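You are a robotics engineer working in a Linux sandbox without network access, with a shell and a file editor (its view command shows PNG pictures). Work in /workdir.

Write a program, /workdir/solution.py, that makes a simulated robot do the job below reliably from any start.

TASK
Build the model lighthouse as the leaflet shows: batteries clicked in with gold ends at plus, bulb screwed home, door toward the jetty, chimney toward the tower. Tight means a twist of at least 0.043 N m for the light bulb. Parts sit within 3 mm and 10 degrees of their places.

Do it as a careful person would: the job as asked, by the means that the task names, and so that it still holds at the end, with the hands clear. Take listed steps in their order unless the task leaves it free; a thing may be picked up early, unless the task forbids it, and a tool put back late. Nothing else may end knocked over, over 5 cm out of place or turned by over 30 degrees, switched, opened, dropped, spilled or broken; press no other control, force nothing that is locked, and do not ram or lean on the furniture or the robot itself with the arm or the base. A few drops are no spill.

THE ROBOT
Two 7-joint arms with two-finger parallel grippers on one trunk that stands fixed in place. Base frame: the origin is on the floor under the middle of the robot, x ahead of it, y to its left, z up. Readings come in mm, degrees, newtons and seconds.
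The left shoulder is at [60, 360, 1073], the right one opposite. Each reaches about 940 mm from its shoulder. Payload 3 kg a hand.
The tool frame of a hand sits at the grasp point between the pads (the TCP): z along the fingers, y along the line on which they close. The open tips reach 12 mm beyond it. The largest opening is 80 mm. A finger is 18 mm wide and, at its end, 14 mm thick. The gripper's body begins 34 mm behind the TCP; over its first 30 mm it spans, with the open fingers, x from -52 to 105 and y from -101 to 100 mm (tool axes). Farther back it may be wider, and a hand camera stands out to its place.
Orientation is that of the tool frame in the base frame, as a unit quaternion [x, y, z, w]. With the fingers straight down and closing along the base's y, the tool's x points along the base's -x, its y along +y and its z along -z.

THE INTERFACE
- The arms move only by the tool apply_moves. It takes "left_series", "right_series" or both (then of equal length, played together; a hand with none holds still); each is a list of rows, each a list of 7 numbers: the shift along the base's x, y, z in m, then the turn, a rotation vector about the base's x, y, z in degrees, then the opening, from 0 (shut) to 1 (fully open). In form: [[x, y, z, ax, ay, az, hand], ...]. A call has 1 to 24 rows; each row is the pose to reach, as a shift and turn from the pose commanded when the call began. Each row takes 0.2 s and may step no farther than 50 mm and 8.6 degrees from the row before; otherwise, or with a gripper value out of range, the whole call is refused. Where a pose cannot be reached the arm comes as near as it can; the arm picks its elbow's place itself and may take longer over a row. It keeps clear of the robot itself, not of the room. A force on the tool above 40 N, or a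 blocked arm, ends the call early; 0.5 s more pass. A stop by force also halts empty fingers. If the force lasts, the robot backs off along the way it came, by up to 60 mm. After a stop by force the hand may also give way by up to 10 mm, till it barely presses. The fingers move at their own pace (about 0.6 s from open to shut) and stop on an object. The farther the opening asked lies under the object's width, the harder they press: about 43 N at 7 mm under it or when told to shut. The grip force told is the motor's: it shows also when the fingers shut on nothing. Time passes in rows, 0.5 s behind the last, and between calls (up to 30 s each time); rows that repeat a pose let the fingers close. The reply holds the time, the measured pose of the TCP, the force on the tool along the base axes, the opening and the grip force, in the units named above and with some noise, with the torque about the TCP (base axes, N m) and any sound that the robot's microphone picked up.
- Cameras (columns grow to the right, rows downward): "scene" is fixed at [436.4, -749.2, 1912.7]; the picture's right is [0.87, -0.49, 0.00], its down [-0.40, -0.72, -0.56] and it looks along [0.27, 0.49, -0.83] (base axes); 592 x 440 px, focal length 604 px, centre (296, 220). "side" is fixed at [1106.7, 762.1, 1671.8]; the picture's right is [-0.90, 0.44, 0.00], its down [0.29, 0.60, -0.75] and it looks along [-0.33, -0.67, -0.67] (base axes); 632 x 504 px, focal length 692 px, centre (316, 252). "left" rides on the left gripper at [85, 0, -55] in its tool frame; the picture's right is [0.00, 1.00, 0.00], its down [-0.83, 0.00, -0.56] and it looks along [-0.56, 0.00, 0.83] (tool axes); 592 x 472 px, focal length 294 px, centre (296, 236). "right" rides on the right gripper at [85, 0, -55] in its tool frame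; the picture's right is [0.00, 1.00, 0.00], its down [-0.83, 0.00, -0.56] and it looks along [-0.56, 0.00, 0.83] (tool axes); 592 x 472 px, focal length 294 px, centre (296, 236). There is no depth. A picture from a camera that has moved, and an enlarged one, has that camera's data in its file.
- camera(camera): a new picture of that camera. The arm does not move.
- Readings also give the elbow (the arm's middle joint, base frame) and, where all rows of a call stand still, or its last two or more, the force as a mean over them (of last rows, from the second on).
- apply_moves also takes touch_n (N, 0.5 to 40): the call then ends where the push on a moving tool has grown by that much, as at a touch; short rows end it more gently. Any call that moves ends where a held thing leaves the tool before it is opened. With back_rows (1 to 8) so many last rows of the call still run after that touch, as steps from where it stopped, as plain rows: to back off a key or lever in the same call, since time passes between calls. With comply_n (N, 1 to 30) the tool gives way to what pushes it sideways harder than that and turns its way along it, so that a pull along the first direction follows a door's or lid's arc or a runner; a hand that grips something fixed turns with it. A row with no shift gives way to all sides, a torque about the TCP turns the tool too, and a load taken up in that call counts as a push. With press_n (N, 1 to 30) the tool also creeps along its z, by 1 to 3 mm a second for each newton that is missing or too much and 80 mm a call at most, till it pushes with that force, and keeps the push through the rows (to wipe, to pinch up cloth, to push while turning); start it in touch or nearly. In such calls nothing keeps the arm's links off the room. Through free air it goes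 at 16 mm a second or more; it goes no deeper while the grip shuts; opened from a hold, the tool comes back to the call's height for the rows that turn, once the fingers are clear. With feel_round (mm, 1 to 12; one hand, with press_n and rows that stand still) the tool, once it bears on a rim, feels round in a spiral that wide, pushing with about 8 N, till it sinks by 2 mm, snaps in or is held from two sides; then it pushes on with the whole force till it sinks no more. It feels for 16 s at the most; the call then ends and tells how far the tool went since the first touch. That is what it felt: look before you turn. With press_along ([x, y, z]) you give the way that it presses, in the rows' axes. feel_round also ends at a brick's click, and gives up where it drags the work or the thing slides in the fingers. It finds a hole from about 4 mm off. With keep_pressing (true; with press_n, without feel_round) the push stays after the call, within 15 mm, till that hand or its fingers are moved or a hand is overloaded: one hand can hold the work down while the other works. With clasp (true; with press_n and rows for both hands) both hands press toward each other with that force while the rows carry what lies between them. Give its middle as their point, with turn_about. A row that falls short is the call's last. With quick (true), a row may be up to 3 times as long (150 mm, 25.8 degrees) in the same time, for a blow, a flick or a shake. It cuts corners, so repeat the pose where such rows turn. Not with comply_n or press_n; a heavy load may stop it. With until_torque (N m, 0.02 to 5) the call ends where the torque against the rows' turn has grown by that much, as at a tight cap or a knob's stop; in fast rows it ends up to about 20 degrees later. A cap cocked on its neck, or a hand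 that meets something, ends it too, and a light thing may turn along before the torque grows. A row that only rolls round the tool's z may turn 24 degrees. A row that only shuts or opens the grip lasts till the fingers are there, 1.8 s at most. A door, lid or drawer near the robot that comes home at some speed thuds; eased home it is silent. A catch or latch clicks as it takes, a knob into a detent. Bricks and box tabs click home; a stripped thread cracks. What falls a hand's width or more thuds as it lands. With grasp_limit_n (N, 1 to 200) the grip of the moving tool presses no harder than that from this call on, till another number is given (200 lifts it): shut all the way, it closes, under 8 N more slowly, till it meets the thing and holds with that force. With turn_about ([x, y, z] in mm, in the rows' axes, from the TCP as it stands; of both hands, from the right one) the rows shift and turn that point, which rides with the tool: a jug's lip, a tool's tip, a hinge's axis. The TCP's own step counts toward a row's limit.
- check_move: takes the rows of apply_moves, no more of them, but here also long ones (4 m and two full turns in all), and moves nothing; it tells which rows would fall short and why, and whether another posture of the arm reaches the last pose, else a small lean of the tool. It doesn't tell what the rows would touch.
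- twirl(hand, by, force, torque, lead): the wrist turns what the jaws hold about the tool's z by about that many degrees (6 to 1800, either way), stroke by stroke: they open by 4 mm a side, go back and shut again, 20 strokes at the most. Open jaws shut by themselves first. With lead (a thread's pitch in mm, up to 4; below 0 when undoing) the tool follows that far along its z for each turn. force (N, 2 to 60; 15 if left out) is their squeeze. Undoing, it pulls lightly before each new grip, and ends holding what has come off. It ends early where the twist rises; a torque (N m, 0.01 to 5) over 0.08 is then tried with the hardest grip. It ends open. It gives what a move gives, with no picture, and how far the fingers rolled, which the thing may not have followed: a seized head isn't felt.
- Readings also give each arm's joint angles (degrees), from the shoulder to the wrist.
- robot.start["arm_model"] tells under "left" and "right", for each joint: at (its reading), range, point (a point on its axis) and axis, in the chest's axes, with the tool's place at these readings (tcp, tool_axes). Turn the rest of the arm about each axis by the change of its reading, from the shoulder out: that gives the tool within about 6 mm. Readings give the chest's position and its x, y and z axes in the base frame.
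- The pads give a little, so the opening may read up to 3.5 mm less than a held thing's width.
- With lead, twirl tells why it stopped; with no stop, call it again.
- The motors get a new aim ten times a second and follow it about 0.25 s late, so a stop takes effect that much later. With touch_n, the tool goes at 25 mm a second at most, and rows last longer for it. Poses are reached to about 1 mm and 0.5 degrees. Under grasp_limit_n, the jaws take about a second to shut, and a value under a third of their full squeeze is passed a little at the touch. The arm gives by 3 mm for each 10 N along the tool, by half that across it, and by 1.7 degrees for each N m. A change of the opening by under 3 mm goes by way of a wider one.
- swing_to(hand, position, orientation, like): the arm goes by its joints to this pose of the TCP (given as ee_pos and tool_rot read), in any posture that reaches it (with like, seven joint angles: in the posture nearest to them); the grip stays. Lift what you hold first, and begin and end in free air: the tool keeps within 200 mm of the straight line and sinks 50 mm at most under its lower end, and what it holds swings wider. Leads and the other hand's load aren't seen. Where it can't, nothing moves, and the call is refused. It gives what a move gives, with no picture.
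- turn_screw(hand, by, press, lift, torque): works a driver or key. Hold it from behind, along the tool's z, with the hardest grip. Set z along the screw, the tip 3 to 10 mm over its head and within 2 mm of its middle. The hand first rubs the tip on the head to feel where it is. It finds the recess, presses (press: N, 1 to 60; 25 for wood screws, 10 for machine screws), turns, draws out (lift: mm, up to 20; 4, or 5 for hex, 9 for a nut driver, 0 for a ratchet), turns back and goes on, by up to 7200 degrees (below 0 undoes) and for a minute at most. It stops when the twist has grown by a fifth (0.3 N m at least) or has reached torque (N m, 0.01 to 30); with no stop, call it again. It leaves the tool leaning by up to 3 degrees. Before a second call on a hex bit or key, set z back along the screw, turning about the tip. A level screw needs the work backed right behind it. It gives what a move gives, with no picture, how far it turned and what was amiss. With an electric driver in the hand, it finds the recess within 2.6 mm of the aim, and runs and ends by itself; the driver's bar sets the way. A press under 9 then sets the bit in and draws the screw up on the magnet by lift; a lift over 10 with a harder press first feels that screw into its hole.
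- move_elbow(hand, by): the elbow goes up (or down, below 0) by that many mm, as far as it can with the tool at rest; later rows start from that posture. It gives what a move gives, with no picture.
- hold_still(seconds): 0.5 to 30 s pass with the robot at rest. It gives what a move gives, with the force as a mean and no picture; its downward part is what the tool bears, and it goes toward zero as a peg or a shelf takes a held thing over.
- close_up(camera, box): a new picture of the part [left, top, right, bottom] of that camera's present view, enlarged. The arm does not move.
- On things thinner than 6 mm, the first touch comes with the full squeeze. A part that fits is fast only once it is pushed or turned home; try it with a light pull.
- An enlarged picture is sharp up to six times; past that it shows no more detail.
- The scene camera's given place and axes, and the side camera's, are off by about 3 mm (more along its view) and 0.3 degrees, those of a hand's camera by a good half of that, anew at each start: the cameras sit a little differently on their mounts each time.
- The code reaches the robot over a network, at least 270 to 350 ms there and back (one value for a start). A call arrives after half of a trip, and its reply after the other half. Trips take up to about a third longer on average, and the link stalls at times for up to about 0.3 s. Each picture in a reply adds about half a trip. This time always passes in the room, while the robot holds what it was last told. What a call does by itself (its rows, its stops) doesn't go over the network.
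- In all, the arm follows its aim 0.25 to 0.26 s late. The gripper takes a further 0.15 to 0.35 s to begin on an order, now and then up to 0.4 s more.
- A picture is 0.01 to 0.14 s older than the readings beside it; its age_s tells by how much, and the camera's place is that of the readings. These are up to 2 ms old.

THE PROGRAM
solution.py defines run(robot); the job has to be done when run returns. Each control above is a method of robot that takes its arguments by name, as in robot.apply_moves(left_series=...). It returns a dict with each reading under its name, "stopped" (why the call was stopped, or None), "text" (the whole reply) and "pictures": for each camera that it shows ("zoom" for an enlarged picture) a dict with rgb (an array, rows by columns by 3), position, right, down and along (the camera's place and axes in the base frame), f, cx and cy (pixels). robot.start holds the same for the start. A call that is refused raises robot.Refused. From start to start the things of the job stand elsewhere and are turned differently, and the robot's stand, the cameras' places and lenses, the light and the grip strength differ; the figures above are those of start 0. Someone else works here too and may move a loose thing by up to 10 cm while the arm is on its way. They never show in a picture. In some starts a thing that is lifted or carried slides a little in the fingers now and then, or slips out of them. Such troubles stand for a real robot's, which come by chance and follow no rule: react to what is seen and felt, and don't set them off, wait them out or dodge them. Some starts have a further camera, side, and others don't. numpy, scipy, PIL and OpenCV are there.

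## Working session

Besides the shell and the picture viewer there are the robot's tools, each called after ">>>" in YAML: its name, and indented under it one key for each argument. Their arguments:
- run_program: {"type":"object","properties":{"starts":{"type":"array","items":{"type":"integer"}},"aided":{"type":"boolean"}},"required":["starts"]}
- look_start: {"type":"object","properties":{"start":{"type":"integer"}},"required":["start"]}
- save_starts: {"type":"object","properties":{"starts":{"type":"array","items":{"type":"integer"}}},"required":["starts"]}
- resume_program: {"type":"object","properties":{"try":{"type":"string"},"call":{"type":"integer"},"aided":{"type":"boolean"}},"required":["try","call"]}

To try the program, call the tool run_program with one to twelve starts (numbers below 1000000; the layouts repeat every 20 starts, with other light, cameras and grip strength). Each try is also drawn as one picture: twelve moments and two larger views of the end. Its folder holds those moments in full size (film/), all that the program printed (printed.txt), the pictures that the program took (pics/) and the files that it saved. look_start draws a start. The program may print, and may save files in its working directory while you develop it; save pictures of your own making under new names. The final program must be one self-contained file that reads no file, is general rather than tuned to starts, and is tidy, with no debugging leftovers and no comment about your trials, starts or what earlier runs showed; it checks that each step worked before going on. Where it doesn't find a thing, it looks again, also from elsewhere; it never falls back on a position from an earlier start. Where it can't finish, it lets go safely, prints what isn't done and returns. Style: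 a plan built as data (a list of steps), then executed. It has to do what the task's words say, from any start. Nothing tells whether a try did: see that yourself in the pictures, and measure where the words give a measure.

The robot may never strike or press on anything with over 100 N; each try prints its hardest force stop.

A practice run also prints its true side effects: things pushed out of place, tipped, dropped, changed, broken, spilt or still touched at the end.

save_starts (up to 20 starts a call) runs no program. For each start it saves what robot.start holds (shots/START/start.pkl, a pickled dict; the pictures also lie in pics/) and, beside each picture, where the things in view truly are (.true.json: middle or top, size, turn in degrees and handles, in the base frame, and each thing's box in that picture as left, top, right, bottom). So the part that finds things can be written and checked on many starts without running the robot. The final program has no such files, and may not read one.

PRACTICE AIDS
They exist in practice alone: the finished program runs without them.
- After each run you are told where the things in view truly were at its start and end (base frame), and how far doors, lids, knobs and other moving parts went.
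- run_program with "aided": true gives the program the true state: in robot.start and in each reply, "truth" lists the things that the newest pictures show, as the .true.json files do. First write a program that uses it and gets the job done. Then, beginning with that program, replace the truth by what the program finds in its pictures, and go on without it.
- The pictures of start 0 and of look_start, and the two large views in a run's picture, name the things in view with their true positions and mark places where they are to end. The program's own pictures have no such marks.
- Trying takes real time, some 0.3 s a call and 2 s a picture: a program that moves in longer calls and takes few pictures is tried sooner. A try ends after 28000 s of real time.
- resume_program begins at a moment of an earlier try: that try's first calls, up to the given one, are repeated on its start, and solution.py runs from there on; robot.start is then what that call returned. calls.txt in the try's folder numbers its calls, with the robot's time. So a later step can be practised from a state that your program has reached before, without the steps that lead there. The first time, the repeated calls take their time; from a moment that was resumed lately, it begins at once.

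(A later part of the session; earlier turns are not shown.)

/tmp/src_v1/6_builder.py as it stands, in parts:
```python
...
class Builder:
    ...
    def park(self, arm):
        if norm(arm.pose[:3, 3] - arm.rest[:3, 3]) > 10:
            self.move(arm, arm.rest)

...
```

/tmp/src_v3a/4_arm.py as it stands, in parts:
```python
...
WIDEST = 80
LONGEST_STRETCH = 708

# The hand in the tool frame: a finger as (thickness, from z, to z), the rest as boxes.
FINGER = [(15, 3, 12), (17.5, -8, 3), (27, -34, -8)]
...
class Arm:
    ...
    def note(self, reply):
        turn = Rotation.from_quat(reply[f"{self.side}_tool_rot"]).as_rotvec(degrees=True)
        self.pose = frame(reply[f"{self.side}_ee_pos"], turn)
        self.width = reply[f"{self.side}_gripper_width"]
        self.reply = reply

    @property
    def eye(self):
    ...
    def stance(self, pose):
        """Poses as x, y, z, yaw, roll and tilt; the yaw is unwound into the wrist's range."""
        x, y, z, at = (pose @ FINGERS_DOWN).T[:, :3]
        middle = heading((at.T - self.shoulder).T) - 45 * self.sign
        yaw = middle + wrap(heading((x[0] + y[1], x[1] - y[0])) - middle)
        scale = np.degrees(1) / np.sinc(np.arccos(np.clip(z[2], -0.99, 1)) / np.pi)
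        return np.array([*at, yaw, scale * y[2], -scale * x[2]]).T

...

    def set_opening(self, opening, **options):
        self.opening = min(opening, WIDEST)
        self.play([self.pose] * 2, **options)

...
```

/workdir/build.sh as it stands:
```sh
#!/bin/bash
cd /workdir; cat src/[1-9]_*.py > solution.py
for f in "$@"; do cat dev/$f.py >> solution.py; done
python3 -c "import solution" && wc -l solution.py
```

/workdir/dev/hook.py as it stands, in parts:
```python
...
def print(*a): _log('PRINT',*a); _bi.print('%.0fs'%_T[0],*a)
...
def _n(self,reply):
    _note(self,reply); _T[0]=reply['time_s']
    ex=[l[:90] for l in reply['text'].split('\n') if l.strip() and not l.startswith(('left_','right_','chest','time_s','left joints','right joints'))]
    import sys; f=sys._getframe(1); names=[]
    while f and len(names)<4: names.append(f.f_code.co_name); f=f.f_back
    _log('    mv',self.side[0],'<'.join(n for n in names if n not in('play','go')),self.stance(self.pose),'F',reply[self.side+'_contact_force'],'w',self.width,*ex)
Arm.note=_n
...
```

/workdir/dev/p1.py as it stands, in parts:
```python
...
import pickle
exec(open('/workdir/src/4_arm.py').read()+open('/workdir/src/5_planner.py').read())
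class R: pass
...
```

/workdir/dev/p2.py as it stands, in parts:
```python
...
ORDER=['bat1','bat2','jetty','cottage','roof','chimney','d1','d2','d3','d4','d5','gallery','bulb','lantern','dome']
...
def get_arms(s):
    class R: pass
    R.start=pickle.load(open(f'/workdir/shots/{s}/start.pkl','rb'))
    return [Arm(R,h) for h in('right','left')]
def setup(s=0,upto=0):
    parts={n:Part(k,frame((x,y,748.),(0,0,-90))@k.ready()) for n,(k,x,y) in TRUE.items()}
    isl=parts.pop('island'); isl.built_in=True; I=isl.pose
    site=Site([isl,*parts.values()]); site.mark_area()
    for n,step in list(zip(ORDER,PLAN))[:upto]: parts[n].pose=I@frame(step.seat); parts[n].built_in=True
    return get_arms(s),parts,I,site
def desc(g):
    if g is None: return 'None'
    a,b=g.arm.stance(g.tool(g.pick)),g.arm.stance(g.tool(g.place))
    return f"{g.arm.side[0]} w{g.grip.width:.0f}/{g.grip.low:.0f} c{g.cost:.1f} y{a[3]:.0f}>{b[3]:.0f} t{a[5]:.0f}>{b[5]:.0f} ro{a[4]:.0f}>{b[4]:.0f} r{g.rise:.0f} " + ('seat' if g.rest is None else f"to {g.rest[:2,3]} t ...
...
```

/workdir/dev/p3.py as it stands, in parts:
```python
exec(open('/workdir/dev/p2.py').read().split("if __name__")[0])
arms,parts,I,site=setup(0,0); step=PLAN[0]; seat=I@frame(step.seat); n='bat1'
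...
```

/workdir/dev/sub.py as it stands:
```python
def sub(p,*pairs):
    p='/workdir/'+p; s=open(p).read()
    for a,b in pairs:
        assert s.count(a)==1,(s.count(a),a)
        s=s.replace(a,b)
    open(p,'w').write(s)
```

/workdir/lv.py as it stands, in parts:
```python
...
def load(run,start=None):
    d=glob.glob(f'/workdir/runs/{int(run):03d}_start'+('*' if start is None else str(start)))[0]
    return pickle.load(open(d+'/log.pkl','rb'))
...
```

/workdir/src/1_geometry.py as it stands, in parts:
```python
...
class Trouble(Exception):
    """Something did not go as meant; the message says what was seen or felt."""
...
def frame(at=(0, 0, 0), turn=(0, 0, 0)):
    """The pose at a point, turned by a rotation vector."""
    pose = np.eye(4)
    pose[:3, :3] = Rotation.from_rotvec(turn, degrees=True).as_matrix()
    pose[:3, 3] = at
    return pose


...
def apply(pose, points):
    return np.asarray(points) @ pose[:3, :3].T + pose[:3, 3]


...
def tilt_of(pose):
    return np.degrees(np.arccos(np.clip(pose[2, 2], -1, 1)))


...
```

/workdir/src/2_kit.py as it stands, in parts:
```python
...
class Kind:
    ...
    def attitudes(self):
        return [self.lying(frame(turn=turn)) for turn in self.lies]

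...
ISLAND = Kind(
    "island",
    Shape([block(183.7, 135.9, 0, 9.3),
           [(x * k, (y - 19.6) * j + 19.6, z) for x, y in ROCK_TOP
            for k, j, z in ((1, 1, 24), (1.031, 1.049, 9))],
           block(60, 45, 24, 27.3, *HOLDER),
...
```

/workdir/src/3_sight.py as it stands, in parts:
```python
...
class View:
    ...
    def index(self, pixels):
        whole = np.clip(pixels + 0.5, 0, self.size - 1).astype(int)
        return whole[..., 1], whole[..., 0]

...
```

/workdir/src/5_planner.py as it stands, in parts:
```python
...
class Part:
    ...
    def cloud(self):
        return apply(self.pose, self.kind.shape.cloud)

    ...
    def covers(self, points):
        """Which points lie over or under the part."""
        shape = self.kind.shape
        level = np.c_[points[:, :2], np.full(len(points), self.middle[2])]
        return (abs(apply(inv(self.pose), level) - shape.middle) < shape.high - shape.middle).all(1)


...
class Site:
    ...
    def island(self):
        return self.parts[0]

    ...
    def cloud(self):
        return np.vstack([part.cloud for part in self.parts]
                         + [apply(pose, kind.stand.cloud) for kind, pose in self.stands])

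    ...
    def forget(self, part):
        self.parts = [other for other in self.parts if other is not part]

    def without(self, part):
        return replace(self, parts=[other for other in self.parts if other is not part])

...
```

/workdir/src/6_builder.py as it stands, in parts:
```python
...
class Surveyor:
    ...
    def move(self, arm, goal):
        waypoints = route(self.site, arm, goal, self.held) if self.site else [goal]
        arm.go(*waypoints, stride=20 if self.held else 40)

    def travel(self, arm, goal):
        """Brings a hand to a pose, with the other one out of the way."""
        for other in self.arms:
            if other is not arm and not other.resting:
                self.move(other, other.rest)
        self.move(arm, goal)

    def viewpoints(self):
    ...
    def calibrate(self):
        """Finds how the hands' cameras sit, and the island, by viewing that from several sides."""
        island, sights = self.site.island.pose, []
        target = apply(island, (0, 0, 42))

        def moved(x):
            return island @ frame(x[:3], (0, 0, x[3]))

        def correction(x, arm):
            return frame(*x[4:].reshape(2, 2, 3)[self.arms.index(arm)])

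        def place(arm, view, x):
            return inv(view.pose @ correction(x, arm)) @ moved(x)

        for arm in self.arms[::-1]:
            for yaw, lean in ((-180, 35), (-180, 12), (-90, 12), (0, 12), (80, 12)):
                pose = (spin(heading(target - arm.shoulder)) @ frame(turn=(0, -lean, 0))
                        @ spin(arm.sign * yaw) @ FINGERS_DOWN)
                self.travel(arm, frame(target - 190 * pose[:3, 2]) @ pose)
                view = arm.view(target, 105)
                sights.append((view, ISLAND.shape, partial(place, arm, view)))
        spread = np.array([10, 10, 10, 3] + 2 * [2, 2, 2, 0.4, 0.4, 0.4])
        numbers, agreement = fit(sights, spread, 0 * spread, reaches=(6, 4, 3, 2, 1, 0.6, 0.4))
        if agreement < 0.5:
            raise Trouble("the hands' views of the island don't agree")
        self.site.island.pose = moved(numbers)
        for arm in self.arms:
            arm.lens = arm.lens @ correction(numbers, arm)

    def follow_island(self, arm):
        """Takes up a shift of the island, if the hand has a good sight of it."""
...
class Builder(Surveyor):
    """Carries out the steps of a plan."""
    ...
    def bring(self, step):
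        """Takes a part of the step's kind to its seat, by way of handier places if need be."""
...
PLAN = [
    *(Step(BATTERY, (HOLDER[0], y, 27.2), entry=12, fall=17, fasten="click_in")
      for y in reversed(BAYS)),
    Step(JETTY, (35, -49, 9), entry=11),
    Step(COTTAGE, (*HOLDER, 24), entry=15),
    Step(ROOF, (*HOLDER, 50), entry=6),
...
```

```bash
cd /workdir; sed -n '217,219p' runs/023_start18/calls.txt | cut -c1-600; ls runs/023_start18 | grep -v '^o[0-9]' | head; python3 - <<'E'
import pickle
s=pickle.load(open('/workdir/shots/18/start.pkl','rb'))
m=s['arm_model']['left']
for k,v in m.items(): print(k,v)
print(s['left_joint angles'],s['chest position'])
E
```

```text
217 465.2 s apply_moves
218 467.1 s apply_moves
219 467.4 s close_up
calls.txt
film
film.png
log.txt
pics
printed.txt
solution.py
views.pkl
at [18.26, -2.32, 6.08, 127.31, 0.3, 55.0, 24.17]
range [[-164.0, 164.0], [-99.0, 99.0], [-164.0, 164.0], [6.0, 174.0], [-164.0, 164.0], [-33.0, 179.0], [-209.0, 119.0]]
point [[60.0, 360.0, 0.0], [60.0, 360.0, 0.0], [47.9, 364.0, 315.7], [123.0, 330.0, 319.1], [452.9, 181.5, 166.3], [452.9, 181.5, 166.3], [533.2, 145.4, 59.3]]
axis [[0.0, 0.0, -1.0], [0.3134, 0.9496, 0.0], [0.0384, -0.0127, -0.9992], [0.4121, 0.9111, 0.0043], [-0.7473, 0.3353, 0.5737], [0.4094, 0.9123, 0.0], [0.0, 0.0, 1.0]]
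slides [False, False, False, False, False, False, False]
tcp [533.2, 145.5, -40.7]
tool_axes [[-1.0, -0.0001, 0.0], [-0.0001, 1.0, 0.0], [0.0, 0.0, -1.0]]
[18.3, -2.3, 6.1, 127.3, 0.3, 55.0, 24.2] [0.1, -0.0, 1072.9]
```

```bash
cd /workdir; cp solution.py /tmp/sol_keep.py; cat > solution.py <<'E'
import numpy as np
def run(robot):
    s=robot.start; print(s['left_joint angles'],s['left_elbow'],s['left_ee_pos'],s['text'][:900])
    r=robot.check_move(left_series=[[0.027,-0.029,0,0,0,0,0]]); print(r['text'])
    for by in (-60,60,60):
        r=robot.move_elbow(hand='left',by=by); print(r['left_joint angles'],r['left_elbow'],r['left_ee_pos'],r['stopped'],r['text'][-300:])
E
```

```text
(no output)
```

>>> resume_program:
  try: "023_start18"
  call: 218

```text
start 18: the program ran to its end; ended at 464 s after 4 calls; force stops 0; side effects: lh drum0 is still touched; picture: runs/024_start18/film.png
truly, at the start (base frame, mm): cottage middle [845.0, -290.0, 764.0], turned -90.0 degrees; cottage roof middle [755.0, -292.0, 768.0], turned -90.0 degrees; chimney middle [687.0, -355.0, 761.0], turned -90.0 degrees; jetty middle [683.0, -280.0, 754.0], turned -90.0 degrees; widest tower drum middle [850.0, 95.0, 760.0], turned -90.0 degrees; wide tower drum middle [760.0, 30.0, 760.0], turned -90.0 degrees; middling tower drum middle [825.0, 170.0, 760.0], turned -90.0 degrees; narrow tower drum middle [760.0, 108.0, 760.0], turned -90.0 degrees; narrowest tower drum middle [747.0, 175.0, 760.0], turned -90.0 degrees; gallery middle [850.0, 8.0, 755.0], turned -90.0 degrees; lantern middle [840.0, -390.0, 765.0], turned -90.0 degrees; lantern dome middle [765.0, -392.0, 766.0], turned -90.0 degrees; battery middle [690.0, 130.0, 756.0], turned -90.0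 degrees; battery middle [690.0, 40.0, 756.0], turned -90.0 degrees; light bulb middle [695.0, -415.0, 766.0], turned -90.0 degrees; orange t-shirt middle [717.0, 315.0, 765.0]
truly, at the end (base frame, mm): cottage middle [759.0, -162.0, 788.0], turned -89.0 degrees; cottage roof middle [759.0, -162.0, 818.0], turned -89.0 degrees; chimney middle [758.0, -144.0, 841.0], turned -90.0 degrees; jetty middle [690.0, -154.0, 763.0], turned -90.0 degrees; widest tower drum middle [733.0, -38.0, 945.0], turned -81.0 degrees; wide tower drum middle [760.0, 30.0, 760.0], turned -90.0 degrees; middling tower drum middle [825.0, 170.0, 760.0], turned -90.0 degrees; narrow tower drum middle [760.0, 108.0, 760.0], turned -90.0 degrees; narrowest tower drum middle [747.0, 175.0, 760.0], turned -90.0 degrees; gallery middle [850.0, 8.0, 755.0], turned -90.0 degrees; lantern middle [840.0, -390.0, 765.0], turned -90.0 degrees; lantern dome middle [765.0, -392.0, 766.0], turned -90.0 degrees; battery middle [772.0, -162.0, 782.0], turned -90.0 degrees; battery middle [748.0, -162.0, 782.0], turned -89.0 degrees; light bulb middle [695.0, -415.0, 766.0], turned -90.0 degrees; model island middle [740.0, -120.0, 825.0], turned -90.0 degrees
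[163.7, -81.0, -91.7, 83.9, -107.2, 78.7, -110.8] [384.6, 369.7, 1120.3] [729.4, -38.4, 960.2] time_s: 460.0
left_ee_pos: [729.4, -38.4, 960.2]
left_tool_rot: [0.97, -0.009, 0.243, 0.0]
left_contact_force: [0.0, -0.4, -1.1]
left_ft_torque: [0.0, 0.03, 0.0]
left_gripper_width: 53.4
left_gripper_force: 12.4
left_joint angles: [163.7, -81.0, -91.7, 83.9, -107.2, 78.7, -110.8]
left_elbow: [384.6, 369.7, 1120.3]
left hand out of reach, approached as far as the arm can: row 4 (row 4: joint 1 at its end (1 is at the shoulder); short by 3.0 mm and 0.0 degrees)
right_ee_pos: [449.7, -450.0, 1055.5]
right_tool_rot: [0.711, -0.703, 0.003, 0.001]
right_contact_force: [0.1, -0.3, 1.0]
right_ft_torque: [0.0, -0.02, 0.01]
right_gripper_width: 21.6
right_gripper_force: 0.0
right_joint angles: [-21.6, -25.2, 8.3, 146.8, 3.9, 58.0, -106.9]
right_elbow: [7.2, -327.2, 1392.0]
left joints allow a turn about the tool's z of: [90.0, -230.0]
chest position: [-0.1, 0.1, 1072.9]
chest axes: [[1.0, 0.0, 0.0
left hand would fall short: row 1 (row 1: joint 1 at its end (1 is at the shoulder); short by 40.0 mm and 0.0 degrees; another posture of the arm reaches the last pose)
[163.8, -86.5, -86.6, 84.2, -113.0, 83.2, -111.9] [385.6, 367.9, 1096.7] [729.9, -38.2, 959.7] None t_ft_torque: [0.05, -0.05, -0.01]
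right_gripper_width: 21.6
right_gripper_force: 0.1
right_joint angles: [-21.6, -25.2, 8.3, 146.8, 3.9, 58.0, -106.9]
right_elbow: [7.2, -327.2, 1392.0]
chest position: [-0.0, -0.1, 1072.9]
chest axes: [[1.0, 0.0, 0.0001], [0.0, 1.0, 0.0001], [-0.0001, -0.0001, 1.0]]
[163.8, -81.3, -91.5, 83.8, -107.5, 79.1, -110.7] [381.7, 368.4, 1120.6] [730.2, -38.1, 959.5] None -0.4, 0.4]
right_ft_torque: [-0.04, -0.04, 0.02]
right_gripper_width: 21.6
right_gripper_force: 0.1
right_joint angles: [-21.6, -25.2, 8.3, 146.8, 3.9, 58.0, -106.9]
right_elbow: [7.2, -327.2, 1392.0]
chest position: [0.1, -0.0, 1072.9]
chest axes: [[1.0, 0.0, 0.0], [0.0, 1.0, 0.0], [0.0, 0.0, 1.0]]
[163.8, -81.3, -91.5, 83.8, -107.5, 79.1, -110.7] [381.7, 368.4, 1120.6] [730.1, -38.2, 959.4] None 5, 0.6, 0.3]
right_ft_torque: [0.02, 0.0, -0.02]
right_gripper_width: 21.6
right_gripper_force: 0.0
right_joint angles: [-21.6, -25.2, 8.3, 146.8, 3.9, 58.0, -106.9]
right_elbow: [7.2, -327.2, 1392.0]
chest position: [0.1, -0.0, 1072.9]
chest axes: [[1.0, 0.0, 0.0], [0.0, 1.0, 0.0], [0.0, 0.0, 1.0]]
```

```bash
cd /workdir; python3 - <<'E'
import sys; sys.path[:0]=['/workdir/dev']
from sub import sub
sub('dev/hook.py',("'w',self.width,*ex)","'w',self.width,'J',[round(j) for j in reply[self.side+'_joint angles']],*ex)"),
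("l[:90]","l[:150]"),("'left joints','right joints'","'left joints a','right joints a'"))
E
cat > dev/stop7.py <<'E'
PLAN_ALL=list(PLAN)
_b=Builder.build
def _bb(self,step):
    if PLAN_ALL.index(step)>=7: raise Trouble('dev stop')
    _b(self,step)
Builder.build=_bb
ATTEMPTS=1
E
./build.sh hook stop7; grep -v TRUE runs/023_start10/log.txt | grep -E 'PLAN|PRINT|held thing|identify|click_in' | head -75 | cut -c1-165 | awk 'NR>16'
```

```text
1604 solution.py
83/43   LOC 18 identify chimney q0.57 c1.00 [ 686.3 -355.3  748.4] d [-0.7 -0.6  0.5] [0.7 0.4 5.2] 0.2s
83/44   LOC 19 identify cottage q0.82 c0.40 [ 844.4 -290.7  747.9] d [ 0.3  0.1 -0. ] [-0.  -0.  -1.4] 0.3s
83/44   LOC 20 identify cottage q0.84 c1.00 [ 844.4 -290.7  747.9] d [ 0.3  0.1 -0. ] [-0.  -0.  -1.4] 0.3s
83/45   LOC 21 identify jetty q0.88 c1.00 [ 682.5 -280.6  747.9] d [-0.6 -5.8  0. ] [-0.   0.   3.2] 0.2s
83/46   LOC 22 identify lantern q0.72 c1.00 [ 839.3 -390.8  747.9] d [0.2 0.  0. ] [0. 0. 0.] 0.2s
83/46   LOC 23 identify lantern q0.70 c1.00 [ 839.2 -390.4  748.5] d [0.1 0.4 0.6] [-0.   0.1  0. ] 0.2s
114/50   LOC 24 identify middling drum q0.97 c1.00 [824.7 169.4 747.9] d [-0.9 -0.9 -0. ] [-0.  0.  0.] 0.2s
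114/51   LOC 25 identify narrowest drum q0.98 c1.00 [746.8 174.5 747.9] d [-0.8  0.1 -0. ] [-0.  0. -0.] 0.1s
114/51 PLAN battery left 49.8 cost 20.7 rise 0.0 [689.8 129.3 764.8  -0.3  -0.    0. ] [690.  158.3 764.8  -0.3  -0.    0. ] relay
141/63     mv l move<travel [691.1 160.6 784.9  -0.1  -0.1  -0. ] F [-0.4, -0.8, -0.5] w 27.3 stopped in row 7 (left hand): the held thing left the tool; the command
141/63 PRINT battery, attempt 1: the left arm stopped: stopped in row 7 (left hand): the held thing left the tool; the commanded pose is now the measured one
159/71   LOC 28 identify dome q0.92 c1.00 [ 764.6 -392.2  747.9] d [ 0.2 -2.1  0. ] [-0.  0. -0.] 0.1s
159/72   LOC 29 identify widest drum q1.00 c1.00 [849.8  94.2 747.9] d [-0.6  0.3 -0. ] [ 0. -0. -0.] 0.2s
159/73   LOC 30 identify wide drum q0.95 c0.96 [759.9  29.4 747.9] d [-0.5 -0.4  0. ] [0. 0. 0.] 0.2s
159/74   LOC 31 identify narrow drum q0.97 c0.97 [759.9 107.3 747.9] d [-0.4 -0.6  0. ] [0. 0. 0.] 0.2s
159/75   LOC 32 identify narrowest drum q0.30 c0.97 [ 743.6 -273.8  747.9] d [ 1.2  2.3 -0. ] [ 0. -0. -0.] 0.2s
159/75   LOC 33 identify narrowest drum q0.30 c0.94 [ 743.6 -274.8  747.3] d [ 1.1  1.4 -0.6] [-0.1 -0.2 -0. ] 0.2s
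159/76   LOC 34 identify gallery q0.90 c1.00 [849.7   7.3 747.9] d [ 3.4  5.4 -0. ] [-0.  0.  0.] 0.2s
159/77   LOC 35 identify roof q0.81 c1.00 [ 754.7 -292.5  747.9] d [-1.7 -2.3 -0. ] [ 0. -0. -4.] 0.2s
159/77   LOC 36 identify roof q0.71 c0.40 [ 754.7 -292.5  747.9] d [-1.7 -2.3 -0. ] [ 0. -0. -4.] 0.2s
159/77   LOC 37 identify roof q0.74 c0.40 [ 754.7 -292.7  747.1] d [-1.7 -2.3 -0.8] [-0.7 -0.  -4. ] 0.2s
159/78   LOC 38 identify bulb q0.89 c0.80 [ 694.6 -415.5  750.9] d [0.2 0.6 0. ] [-0. -0. -0.] 0.1s
159/79   LOC 39 identify chimney q0.92 c1.00 [ 686.5 -355.6  747.9] d [ 0.1 -1.5  0. ] [-0.   0.  -0.3] 0.1s
159/80   LOC 40 identify cottage q0.84 c0.40 [ 844.6 -290.5  747.9] d [ 1.3 -0.4  0. ] [-0.  -0.  -1.4] 0.3s
159/80   LOC 41 identify cottage q0.85 c1.00 [ 844.6 -290.5  747.9] d [ 1.3 -0.4  0. ] [-0.  -0.  -1.4] 0.3s
159/81   LOC 42 identify jetty q0.87 c1.00 [ 682.6 -280.4  747.9] d [ 0.2  1.7 -0. ] [-0.   0.   3.2] 0.2s
159/82   LOC 43 identify lantern q0.72 c1.00 [ 839.6 -390.6  747.9] d [-0.8 -0.5  0. ] [0. 0. 0.] 0.2s
159/82   LOC 44 identify lantern q0.70 c1.00 [ 839.4 -390.2  748.7] d [-0.9 -0.1  0.8] [-0.   0.1  0. ] 0.2s
159/83   LOC 45 identify battery q0.90 c1.00 [689.8  40.2 748.3] d [-0.5 -1.7 -0. ] [ 0.  -0.   2.4] 0.2s
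159/83   LOC 46 identify battery q0.85 c0.28 [689.9  40.7 748.3] d [-0.5 -1.2 -0. ] [ 0.  -0.   2.4] 0.2s
159/83   LOC 47 identify battery q0.88 c1.00 [689.8  40.5 747.8] d [-0.6  0.3  0. ] [ 0.  -0.   2.4] 0.2s
159/84   LOC 48 identify battery q0.87 c1.00 [689.9 161.5 748.3] d [-0.5 -0.4 -0. ] [ 0.  -0.   2.6] 0.2s
159/84   LOC 49 identify battery q0.83 c0.66 [689.9 162.1 748.3] d [-0.5  0.2  0. ] [0.  0.  2.6] 0.2s
159/84   LOC 50 identify battery q0.86 c1.00 [689.8 161.9 747.8] d [-0.6 -0.3 -0. ] [0.  0.  2.7] 0.2s
191/88   LOC 51 identify middling drum q0.96 c1.00 [824.7 169.6 747.9] d [0.1 0.5 0. ] [-0.  0.  0.] 0.2s
191/89   LOC 52 identify narrowest drum q0.99 c1.00 [746.7 174.6 747.9] d [ 0.1 -0.5  0. ] [-0.  0.  0.] 0.2s
191/89 PLAN battery right 14.2 cost 12.2 rise 13.0 [689.9 159.9 763.7  90.1   0.  -15. ] [ 771.8 -164.   790.5   90.     0.   -15. ] seat
246/110     mv r set_opening<let_go<click_in [ 771.7 -164.8  802.7   89.8    0.3  -18. ] F [0.5, 0.2, 0.0] w 21.4
248/112   LOC 56 click_in battery q0.97 c1.00 [ 771.8 -162.2  780.4] d [-0.   0.3  2.3] [-0.6 -0.   0.1] 0.2s
251/113     mv r settle<click_in [ 771.8 -162.4  814.    90.    -0.2    0.1] F [-0.2, 0.3, -0.4] w 0.0
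254/114     mv r click_in<try_step [ 773.1 -161.8  801.4   89.9    0.1    0.2] F [-0.2, -0.1, 1.4] w 0.0 heard: snap stopped in row 11 (right hand): the force on the
256/115     mv r lift<click_in [ 771.2 -162.7  845.4   89.9    0.1    0.2] F [0.0, 0.1, 0.0] w 0.0
256/116 PLAN battery right 49.8 cost 16.4 rise 0.0 [688.3  39.9 766.7 179.8  -0.   15. ] [688.3  68.2 766.7 179.8  -0.   15. ] relay
282/129 PLAN battery right 14.2 cost 6.7 rise 16.7 [690.   69.1 761.8  88.1   0.    0. ] [ 747.8 -162.4  788.6   90.     0.     0. ] seat
305/136     mv r move<travel [673.6 -22.8 791.7   8.3  -0.   -0.6] F [0.4, 0.1, -0.4] w 0.0 stopped in row 22 (right hand): the held thing left the tool; the command
305/136 PRINT battery, attempt 1: the right arm stopped: stopped in row 22 (right hand): the held thing left the tool; the commanded pose is now the measured one
320/144   LOC 66 identify dome q0.89 c1.00 [ 764.4 -392.3  747.9] d [ 0.9 -1.4  0. ] [-0.  0. -0.] 0.2s
320/145   LOC 67 identify widest drum q1.00 c1.00 [849.7  94.  747.9] d [ 0.3  0.9 -0. ] [ 0. -0. -0.] 0.2s
320/146   LOC 68 identify wide drum q0.96 c0.96 [759.8  29.3 747.9] d [0.4 0.2 0. ] [0. 0. 0.] 0.2s
320/147   LOC 69 identify narrow drum q0.97 c0.97 [759.9 107.1 747.9] d [0.4 0.  0. ] [0. 0. 0.] 0.2s
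320/148   LOC 70 identify gallery q0.90 c1.00 [849.7   7.2 747.9] d [ 0.2  0.1 -0. ] [-0.  0.  0.] 0.2s
320/149   LOC 71 identify roof q0.82 c1.00 [ 754.5 -292.6  747.9] d [ 0.1 -1.7 -0. ] [0.  0.  1.3] 0.2s
320/149   LOC 72 identify roof q0.72 c0.40 [ 754.5 -292.6  747.9] d [ 0.1 -1.7 -0. ] [ 0.  -0.   1.3] 0.2s
320/150   LOC 73 identify bulb q0.89 c0.80 [ 694.4 -415.6  750.9] d [ 1.   1.3 -0. ] [ 0.  0. -0.] 0.2s
320/151   LOC 74 identify chimney q0.93 c1.00 [ 686.4 -355.6  747.9] d [-1.1 -0.7  0. ] [-0.   0.  -0.4] 0.2s
320/152   LOC 75 identify cottage q0.83 c0.40 [ 844.5 -290.6  747.9] d [0.1 0.3 0. ] [-0.  -0.  -1.4] 0.3s
320/152   LOC 76 identify cottage q0.85 c1.00 [ 844.5 -290.6  747.9] d [0.  0.3 0. ] [-0.  -0.  -1.4] 0.3s
320/153   LOC 77 identify jetty q0.86 c1.00 [ 682.4 -280.4  747.9] d [-1.   0.5 -0. ] [-0.   0.   3.2] 0.2s
320/154   LOC 78 identify lantern q0.72 c1.00 [ 839.4 -390.7  747.9] d [0.  0.2 0. ] [0. 0. 0.] 0.2s
```

>>> run_program:
  starts: [18]

```text
start 18: the program ran to its end; ended at 508 s after 241 calls; force stops 0; side effects: none; picture: runs/025_start18/film.png
truly, at the start (base frame, mm): cottage middle [845.0, -290.0, 764.0], turned -90.0 degrees; cottage roof middle [755.0, -292.0, 768.0], turned -90.0 degrees; chimney middle [687.0, -355.0, 761.0], turned -90.0 degrees; jetty middle [683.0, -280.0, 754.0], turned -90.0 degrees; widest tower drum middle [850.0, 95.0, 760.0], turned -90.0 degrees; wide tower drum middle [760.0, 30.0, 760.0], turned -90.0 degrees; middling tower drum middle [825.0, 170.0, 760.0], turned -90.0 degrees; narrow tower drum middle [760.0, 108.0, 760.0], turned -90.0 degrees; narrowest tower drum middle [747.0, 175.0, 760.0], turned -90.0 degrees; gallery middle [850.0, 8.0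, 755.0], turned -90.0 degrees; lantern middle [840.0, -390.0, 765.0], turned -90.0 degrees; lantern dome middle [765.0, -392.0, 766.0], turned -90.0 degrees; battery middle [690.0, 130.0, 756.0], turned -90.0 degrees; battery middle [690.0, 40.0, 756.0], turned -90.0 degrees; light bulb middle [695.0, -415.0, 766.0], turned -90.0 degrees; orange t-shirt middle [717.0, 315.0, 765.0]
truly, at the end (base frame, mm): cottage middle [760.0, -162.0, 788.0], turned -90.0 degrees; cottage roof middle [760.0, -162.0, 818.0], turned -90.0 degrees; chimney middle [760.0, -144.0, 841.0], turned -90.0 degrees; jetty middle [691.0, -155.0, 763.0], turned -90.0 degrees; widest tower drum middle [850.0, 95.0, 760.0], turned -100.0 degrees; wide tower drum middle [760.0, 30.0, 760.0], turned -90.0 degrees; middling tower drum middle [825.0, 170.0, 760.0], turned -90.0 degrees; narrow tower drum middle [760.0, 108.0, 760.0], turned -90.0 degrees; narrowest tower drum middle [747.0, 175.0, 760.0], turned -90.0 degrees; gallery middle [850.0, 8.0, 755.0], turned -90.0 degrees; lantern middle [840.0, -390.0, 765.0], turned -90.0 degrees; lantern dome middle [765.0, -392.0, 766.0], turned -90.0 degrees; battery middle [772.0, -162.0, 782.0], turned -90.0 degrees; battery middle [748.0, -162.0, 782.0], turned -90.0 degrees; light bulb middle [695.0, -415.0, 766.0], turned -90.0 degrees; teal t-shirt middle [698.0, -555.0, 762.0]
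478s widest drum, attempt 1: the left arm stays 48 mm short of its aim
478s Stopped: gave up on the widest drum
508s Not done: widest drum, wide drum, middling drum, narrow drum, narrowest drum, gallery, bulb, lantern, dome
```

```bash
cd /workdir; for h in l r; do echo $h; grep "mv $h" runs/025_start18/log.txt | grep -v -E 'settle|set_open|lift|click' | sed -e 's/F \[[^]]*\] w [0-9.]*//' -e 's/ *mv . / /' -e 's/move<travel/mv/'| cut -c1-118 | awk 'NR<=34'; done
```

```text
l
0/0 __init__<__init__<__init__<run [ 533.4  145.4 1032.4    0.     0.    -0. ]  J [18, -2, 6, 127, 0, 55, 24]
4/1 mv [ 450.1  448.9 1053.9  -89.8   -0.1   -0.1]  J [12, -27, -24, 146, -12, 59, -93]
22/7 mv [ 625.1    9.9  962.2 -199.8    0.    30.8]  J [29, 19, 1, 121, -29, 11, -143]
24/8 mv [ 650.1  -52.6  943.7 -215.3   -0.1   35.1]  J [23, 30, 10, 111, -26, 5, -160]
27/10 mv [ 707.   -94.4  975.6 -215.2   -0.    11.8]  J [22, 46, 20, 70, -17, 55, -172]
32/12 mv [ 708.   -94.4  975.5 -125.    12.     0.2]  J [33, 44, 3, 70, -3, 54, -88]
37/14 mv [707.6 -93.9 976.  -34.9  -0.1 -11.8]  J [42, 44, -10, 70, 9, 54, -4]
41/16 mv [707.1 -94.3 975.1  44.8 -11.7  -2.2]  J [51, 46, -24, 70, 20, 55, 70]
47/18 mv [ 500.3  344.9 1038.6  -64.3   -2.4   -0.3]  J [33, -18, -31, 140, -9, 58, -56]
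49/19 mv [ 450.3  450.3 1051.6  -89.9   -0.2   -0.2]  J [27, -31, -38, 146, -21, 61, -86]
111/47 mv [ 700.1  199.4 1039.2 -180.     0.2   20.1]  J [44, 14, -31, 114, 4, 34, -168]
120/51 mv [692.  141.9 868.8 -28.7  -0.    3.4]  J [56, 48, -45, 94, 37, 59, -31]
122/52 mv [688.4 131.7 826.1  -0.1  -0.2   0.2]  J [59, 52, -46, 96, 47, 53, -6]
128/56 grip<_c [689.5 129.6 764.3  -0.2   0.2   0.3]  J [56, 58, -42, 93, 49, 49, -7]
133/59 mv [689.8 159.1 784.5  -0.2  -0.2   0.2]  J [55, 55, -43, 97, 48, 49, -10]
136/61 set_down<bring [689.3 159.4 764.   -0.2  -0.2   0.2]  J [54, 57, -41, 96, 49, 47, -10] stopped in row 9 (left h
147/65 mv [ 449.3  450.6 1053.6  -90.    -0.1   -0.2]  J [50, -46, -56, 144, -39, 71, -71]
148/66 mv [ 449.4  450.4 1053.6  -90.    -0.1   -0.2]  J [50, -46, -56, 144, -39, 71, -71]
445/212 mv [ 784.4  153.6  878.2 -174.    -0.4   23.5]  J [155, -59, -125, 89, -78, 48, -115]
447/213 mv [ 847.4   96.2  833.5 -189.8   -0.1   28. ]  J [164, -79, -119, 67, -87, 47, -135]
458/220 grip<_c [ 847.5   96.   773.1 -189.9    0.2   28. ]  J [164, -90, -112, 61, -99, 48, -136]
470/223 mv [ 721.5   -4.4  919.  -182.4   -0.2   27.8]  J [159, -70, -105, 91, -97, 64, -108]
472/224 mv [ 731.   -37.9  958.1 -180.6   -0.1   28. ]  J [164, -82, -91, 84, -108, 79, -111] left hand out of reach, 
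480/232 holds<free_hands<withdraw<run [ 730.8  -38.   958.3 -180.6   -0.1   27.9]  J [164, -82, -91, 84, -108, 79, -11
490/233 mv [ 839.9   87.1  835.4 -198.7    0.    28.5]  J [158, -88, -105, 69, -99, 52, -145]
492/234 mv [ 846.9   96.8  794.5 -200.1    0.3   28. ]  J [161, -90, -110, 64, -96, 47, -149]
494/235 set_down<free_hands [ 848.1   95.9  772.9 -200.1    0.3   28. ]  J [162, -92, -110, 61, -96, 46, -150] stopped
506/240 move<withdraw [ 500.   404.8 1037.4 -103.8    0.2    3.6]  J [78, -61, -69, 137, -58, 83, -66]
508/241 move<withdraw [ 450.8  449.2 1053.6  -89.8   -0.1    0.2]  J [65, -65, -63, 142, -54, 86, -59]
r
0/0 __init__<__init__<__init__<run [ 529.5 -284.6 1055.3    0.     0.    -0. ]  J [4, -11, 5, 134, 1, 58, 8]
9/2 mv [ 680.4 -210.2 1041.4  158.5    0.2   17.7]  J [5, 11, 11, 113, -19, 43, -131]
11/3 mv [ 699.  -199.8 1038.8  180.    -0.2   20. ]  J [1, 13, 14, 114, -14, 35, -156]
17/6 mv [ 451.5 -450.4 1055.4   89.9    0.1   -0.1]  J [-12, -24, -1, 146, 0, 58, -103]
54/20 mv [ 637.  -153.1  943.   199.7    0.2   35.2]  J [4, 16, 8, 131, -52, -3, -136]
57/22 mv [ 703.  -131.   976.6  199.6   -0.1   12.1]  J [-13, 28, 37, 104, -24, 43, -165]
62/24 mv [ 701.8 -129.7  974.5  109.8  -12.    -0. ]  J [0, 25, 21, 105, -13, 41, -82]
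66/26 mv [ 702.5 -129.5  976.    19.7   -0.2  -12. ]  J [14, 23, 7, 105, -4, 40, 3]
71/28 mv [ 702.  -130.1  974.2  -60.1   11.8   -2.1]  J [25, 23, -6, 105, 3, 40, 78]
77/30 mv [ 700.9 -175.2 1019.5   92.7    4.3   12.2]  J [7, 29, 15, 86, -18, 75, -66]
81/31 mv [ 700.3 -200.  1040.1  179.7   -0.1   20.2]  J [-11, 14, 26, 113, -19, 36, -152]
106/46 mv [ 449.5 -450.4 1054.6   90.3   -0.1   -0.1]  J [-23, -25, 9, 147, 5, 58, -107]
153/67 mv [623.5 -10.8 893.4  91.1  -0.  -10.6]  J [6, 33, 26, 106, -7, 40, -58]
156/68 mv [690.9 157.7 823.1  91.6  -0.  -14.8]  J [25, 68, 23, 53, -10, 53, -53]
165/74 grip<_c [690.  158.8 763.8  90.5   0.2 -15.2]  J [27, 76, 22, 48, -10, 50, -53]
177/77 mv [674.2  20.5 806.1  15.1   0.1 -14.7]  J [36, 46, -4, 96, -3, 24, 21]
182/78 mv [ 770.6 -163.3  824.2   89.7    0.   -14.8]  J [-9, 54, 28, 82, -11, 46, -74]
189/83 insert<bring [ 771.5 -163.3  803.4   89.3   -0.4  -16.7]  J [-10, 57, 29, 81, -11, 43, -75]
208/92 mv [687.5  39.5 826.7 180.    0.1  15.1]  J [11, 52, 28, 86, -47, 41, -118]
220/100 grip<_c [688.3  40.2 765.8 179.9  -0.1  15.2]  J [13, 58, 25, 83, -49, 37, -116]
225/103 mv [688.7  68.6 786.4 179.9  -0.   15.2]  J [16, 59, 26, 79, -48, 41, -117]
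228/105 set_down<bring [687.9  69.9 766.1 179.9  -0.   15.2]  J [16, 61, 25, 77, -48, 40, -116] stopped in row 9 (righ
238/109 mv [691.1  69.8 821.7  89.4   0.2   0.1]  J [22, 60, 20, 66, -20, 58, -46]
244/113 grip<_c [690.6  70.4 760.8  90.4  -0.1   0.1]  J [23, 66, 19, 63, -21, 54, -47]
255/116 mv [661.4 -10.2 789.3   0.3  -0.2  -0.1]  J [26, 48, 5, 90, -6, 42, 33]
260/117 mv [ 747.3 -163.7  822.2   90.    -0.    -0.2]  J [0, 49, 20, 85, -20, 49, -63]
271/125 insert<bring [ 748.  -163.4  804.6   90.     0.1   -2.2]  J [-1, 51, 21, 85, -19, 47, -64]
295/138 mv [ 682.6 -279.7  823.1    0.2    0.1    0.1]  J [4, 34, 4, 109, -3, 37, 9]
300/141 grip<_c [ 683.5 -279.8  763.2    0.2   -0.2    0. ]  J [5, 41, 3, 107, -4, 31, 10]
308/144 mv [ 691.8 -156.7  806.7    0.2   -0.3    0.2]  J [14, 41, 4, 100, -4, 40, 20]
318/151 insert<bring [ 691.  -154.7  772.3    0.2   -0.2   -0.3]  J [15, 45, 4, 99, -5, 36, 21] stopped in row 9 (righ
327/155 mv [ 846.  -289.4  832.6   89.8    0.1    0.2]  J [-4, 66, 17, 51, -18, 65, -79]
333/159 grip<_c [ 843.9 -288.9  773.6   89.9    0.1   -0.2]  J [-3, 72, 17, 49, -18, 61, -79]
343/162 mv [ 758.3 -161.6  836.2   89.8   -0.     0.2]  J [1, 50, 19, 81, -19, 52, -64]
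```

```bash
cd /workdir; cat > /tmp/e.py <<'E'
import sys; sys.path[:0]=['/workdir/dev']
from sub import sub
sub('src/4_arm.py',
('''        self.reply = reply

''','''        self.twist = abs(reply[f"{self.side}_joint angles"][2])
        self.reply = reply

'''),
('''    def set_opening(self''','''    def untwist(self):
        """Takes out the twist that the upper arm gathers on its ways. The hand must be at rest."""
        with suppress(self.robot.Refused):
            self.note(self.robot.swing_to(
                hand=self.side, position=self.rest[:3, 3].tolist(), like=POSTURE_AT_REST,
                orientation=Rotation.from_matrix(self.rest[:3, :3]).as_quat().tolist()))

    def set_opening(self'''),
('''LONGEST_STRETCH = 708
''','''LONGEST_STRETCH = 708
POSTURE_AT_REST = [0, -25, 0, 146, 0, 58, -100]
'''))
sub('src/6_builder.py',
('''        for other in self.arms:
            if other is not arm and not other.resting:
                self.move(other, other.rest)
        self.move(arm, goal)
''','''        for other in self.arms:
            if other is not arm or arm.twist > 55 and not self.held:
                self.park(other)
        self.move(arm, goal)
'''),
('''    def travel(self, arm, goal):''','''    def park(self, arm):
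        if not arm.resting:
            self.move(arm, arm.rest)
        if arm.twist > 20:
            arm.untwist()

    def travel(self, arm, goal):'''),
('''        for arm in self.arms:
            if not arm.resting:
                self.move(arm, arm.rest)
''','''        for arm in self.arms:
            self.park(arm)
'''))
E
python3 /tmp/e.py; python3 - <<'E'
import sys; sys.path[:0]=['/workdir']
exec(open('/workdir/dev/p2.py').read().split("if __name__")[0])
for a in get_arms(3): print(a.stance(a.rest), a.shoulder)
E
grep -A12 'held thing left' runs/023_start10/log.txt | grep -v TRUE | cut -c1-170 | tail -13 | head -3;  grep -v TRUE runs/023_start10/log.txt | grep -E 'PLAN|PRINT|held thing|identify battery|LOC.* (grip|check_hold|set_down) battery' | awk '$1+0>305 && $1+0<480' | cut -c1-165
```

```text
[ 449.9 -450.  1053.1   90.     0.    -0. ] [  59.9 -360.  1073.1]
[ 449.9  450.  1053.1  -90.     0.    -0. ] [  59.9  360.  1073.1]
305/136     mv r move<travel [673.6 -22.8 791.7   8.3  -0.   -0.6] F [0.4, 0.1, -0.4] w 0.0 stopped in row 22 (right hand): the held thing left the tool; the commanded po
305/136 PRINT battery, attempt 1: the right arm stopped: stopped in row 22 (right hand): the held thing left the tool; the commanded pose is now the measured one
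307/137     mv r holds<free_hands<build<run [673.6 -22.6 791.8   8.3  -0.   -0.6] F [-0.6, 0.6, 0.2] w 0.0
320/155   LOC 79 identify battery q0.79 c1.00 [674.2  26.8 748.3] d [-1.2  5.6  0. ] [ 0.  -0.   4.5] 0.2s
320/155   LOC 80 identify battery q0.76 c0.31 [675.3  27.  748.3] d [-0.1  5.9  0. ] [ 0.  -0.   4.4] 0.2s
320/155   LOC 81 identify battery q0.80 c1.00 [674.   27.1 747.8] d [0.3 1.9 0. ] [-0.   0.  -5.4] 0.2s
349/160 PLAN battery right 14.2 cost 11.5 rise 14.7 [672.5  26.8 763.3  10.   -0.  -15. ] [ 747.8 -164.   790.5   90.     0.   -15. ] seat
364/164   LOC 84 grip battery q0.21 c0.16 [674.   27.3 747.8] d [0.  0.2 0. ] [-0.   0.   0.3] 0.2s
364/164   LOC 85 grip battery q0.21 c0.16 [674.6  27.5 748.9] d [0.7 0.4 1.1] [-0.1  0.6  0.4] 0.2s
364/164 PRINT battery, attempt 2: it isn't where it should be
376/181   LOC 103 identify battery q0.87 c1.00 [685.2  90.9 748.3] d [-2.2  0.3  0. ] [ 0.  -0.   2.1] 0.2s
376/181   LOC 104 identify battery q0.85 c0.28 [685.5  91.3 748.3] d [-2.   0.7  0. ] [ 0.  -0.   2.1] 0.2s
376/181   LOC 105 identify battery q0.89 c1.00 [685.1  91.2 747.8] d [-0.5  0.4 -0. ] [ 0.  -0.   2.1] 0.2s
406/186 PLAN battery right 14.2 cost 6.5 rise 16.7 [685.1  91.2 761.3  58.6   0.   -0. ] [ 747.8 -162.4  788.6   90.     0.     0. ] seat
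421/190   LOC 108 grip battery q0.90 c1.00 [685.6  91.6 747.8] d [ 0.5  0.4 -0. ] [-0.   0.   0.1] 0.2s
427/194   LOC 109 grip battery q0.86 c0.70 [685.8  92.  747.8] d [0.2 0.4 0. ] [-0.   0.   0.2] 0.2s
443/198   LOC 110 check_hold battery q0.90 c1.00 [ 747.5 -162.1  810.3] d [ 0.2 -0.1  0.3] [-0.   0.1  0.1] 0.2s
472/216 PLAN jetty right 74 cost 4.0 rise 0.0 [ 682.2 -280.3  762.9   -0.    -0.     0. ] [ 690.8 -155.4  771.9   -0.    -0.     0. ] seat
```

```bash
cd /workdir; cat > dev/mc.py <<'E'
exec(open('/workdir/dev/p2.py').read().split("if __name__")[0])
class Sim(Builder):
    def __init__(s,arms,site): s.arms=arms; s.site=site; s.shunned=[]; s.held=None; s.log=[]; s.seating=None
    def grip(s,m): s.log.append(m.part.kind.name[:7]+' '+desc(m))
    def insert(s,step): pass
    def set_down(s,m): m.part.pose=m.rest
def trial(k,mode,rng):
    arms,parts,I,site=setup(0,k); n=ORDER[k]; part=parts[n]; step=PLAN[k]
    if k==0: site.forget(parts['bat2']); 
    tree=KDTree(site.without(part).cloud()[:,:2]); p0=part.pose[:2,3]
    for _ in range(2000):
        if mode=='move':
            a=rng.uniform(0,6.283); xy=p0+rng.uniform(30,100)*np.array([np.cos(a),np.sin(a)]); att=part.kind.attitudes()[0]; yaw=-90+rng.uniform(-30,30); gap=10
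        else:
            xy=p0+(np.array([760,-100])-p0)*rng.uniform(0,1)+rng.normal(0,35,2); A=part.kind.attitudes(); att=A[rng.integers(len(A)) if len(A)==1 else rng.integers(1,len(A))]; yaw=rng.uniform(0,360); gap=rng.choice([1,8])
        pose=frame((*xy,748),(0,0,yaw))@att; c=apply(pose,part.kind.shape.cloud)
        if (c[:,:2].min(0)>(645,-440)).all() and (c[:,:2].max(0)<(889,199)).all() and tree.query(c[:,:2])[0].min()>gap and not any(o.covers(c).any() for o in site.parts if o is not part and o.kind is not ISLAND) and not site.island.covers(c).any(): break
    else: return None
    part.pose=pose; s=Sim(arms,site); t=time.process_time()
    try: s.bring(step); ok=True
    except Trouble: ok=False
    return ok,s.log,xy,yaw,tilt_of(pose),time.process_time()-t
if __name__=='__main__':
  mode=sys.argv[1]; N=int(sys.argv[2]); ks=eval(sys.argv[3]) if len(sys.argv)>3 else range(15)
  for k in ks:
    rng=np.random.default_rng(k); R=[r for r in (trial(k,mode,rng) for _ in range(N)) if r]
    print(f'{ORDER[k]:8s} ok {sum(r[0] for r in R)}/{len(R)} moves',''.join(str(len(r[1])) if r[0] else 'x' for r in R),'tmax %.0f'%max([r[5] for r in R]+[0]),' fails',[(*r[2].round().astype(int).tolist(),round(r[3]),round(r[4]),len(r[1])) for r in R if not r[0]][:6],flush=True)
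    if len(sys.argv)>4:
        for r in R: print('   ',r[2],round(r[3]),round(r[4]),'%.0fs'%r[5],*r[1],sep=' | ')
E
export OMP_NUM_THREADS=1 OPENBLAS_NUM_THREADS=1; (timeout 550 python3 dev/mc.py move 25 'range(0,7)' > /tmp/a.txt 2>&1 &); timeout 550 python3 dev/mc.py move 25 'range(7,15)'; sleep 20; cat /tmp/a.txt
```

```text
d2       ok 25/25 moves 1111111111111111111111111 tmax 1  fails []
d3       ok 25/25 moves 1111111111111111111111111 tmax 0  fails []
d4       ok 25/25 moves 1111111111111111111111111 tmax 1  fails []
d5       ok 25/25 moves 1111111111111111111111111 tmax 0  fails []
gallery  ok 22/25 moves 111111111111111x1x1x11111 tmax 4  fails [(845, -42, -72, 0, 0), (852, -43, -81, 0, 0), (848, -61, -73, 0, 0)]
bulb     ok 25/25 moves 1211111111111111211111111 tmax 22  fails []
lantern  ok 25/25 moves 1111111111111111111111111 tmax 0  fails []
dome     ok 25/25 moves 1111111111111111111111111 tmax 0  fails []
bat1     ok 22/25 moves 2112x122111211112x1221x22 tmax 1  fails [(724, 79, -77, 0, 0), (718, 114, -120, 0, 0), (717, 77, -76, 0, 0)]
bat2     ok 24/25 moves 12x1211221212112222112221 tmax 1  fails [(721, 82, -62, 0, 0)]
jetty    ok 20/20 moves 11111111111111111111 tmax 0  fails []
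cottage  ok 25/25 moves 1111111111111111111111111 tmax 2  fails []
roof     ok 25/25 moves 1111211111111111111111111 tmax 1  fails []
chimney  ok 25/25 moves 1111111111111111111111111 tmax 0  fails []
d1       ok 25/25 moves 1111111111111111111111111 tmax 1  fails []
```

```bash
cd /workdir; export OMP_NUM_THREADS=1 OPENBLAS_NUM_THREADS=1; (timeout 570 python3 dev/mc.py fall 10 '[0,1,2,3,4,5,6]' > /tmp/a.txt 2>&1 &); timeout 570 python3 dev/mc.py fall 10 '[7,10,11,12,13,14]'; cat /tmp/a.txt
```

```text
d2       ok 9/10 moves 3333223x13 tmax 55  fails [(831, -98, 170, 96, 0)]
d5       ok 10/10 moves 1112122121 tmax 20  fails []
bat1     ok 10/10 moves 2212323222 tmax 2  fails []
bat2     ok 8/10 moves 221222x22x tmax 1  fails [(842, -38, 168, 0, 0), (703, 5, 233, 0, 0)]
jetty    ok 7/10 moves 4x4x4x3344 tmax 18  fails [(841, -95, 71, 180, 0), (668, -303, 109, 180, 0), (840, -150, 255, 180, 0)]
cottage  ok 10/10 moves 3133133312 tmax 95  fails []
roof     ok 10/10 moves 2112111211 tmax 1  fails []
chimney  ok 7/10 moves 1222x12x1x tmax 9  fails [(699, -274, 151, 90, 0), (772, -272, 38, 90, 0), (739, -246, 2, 90, 0)]
```

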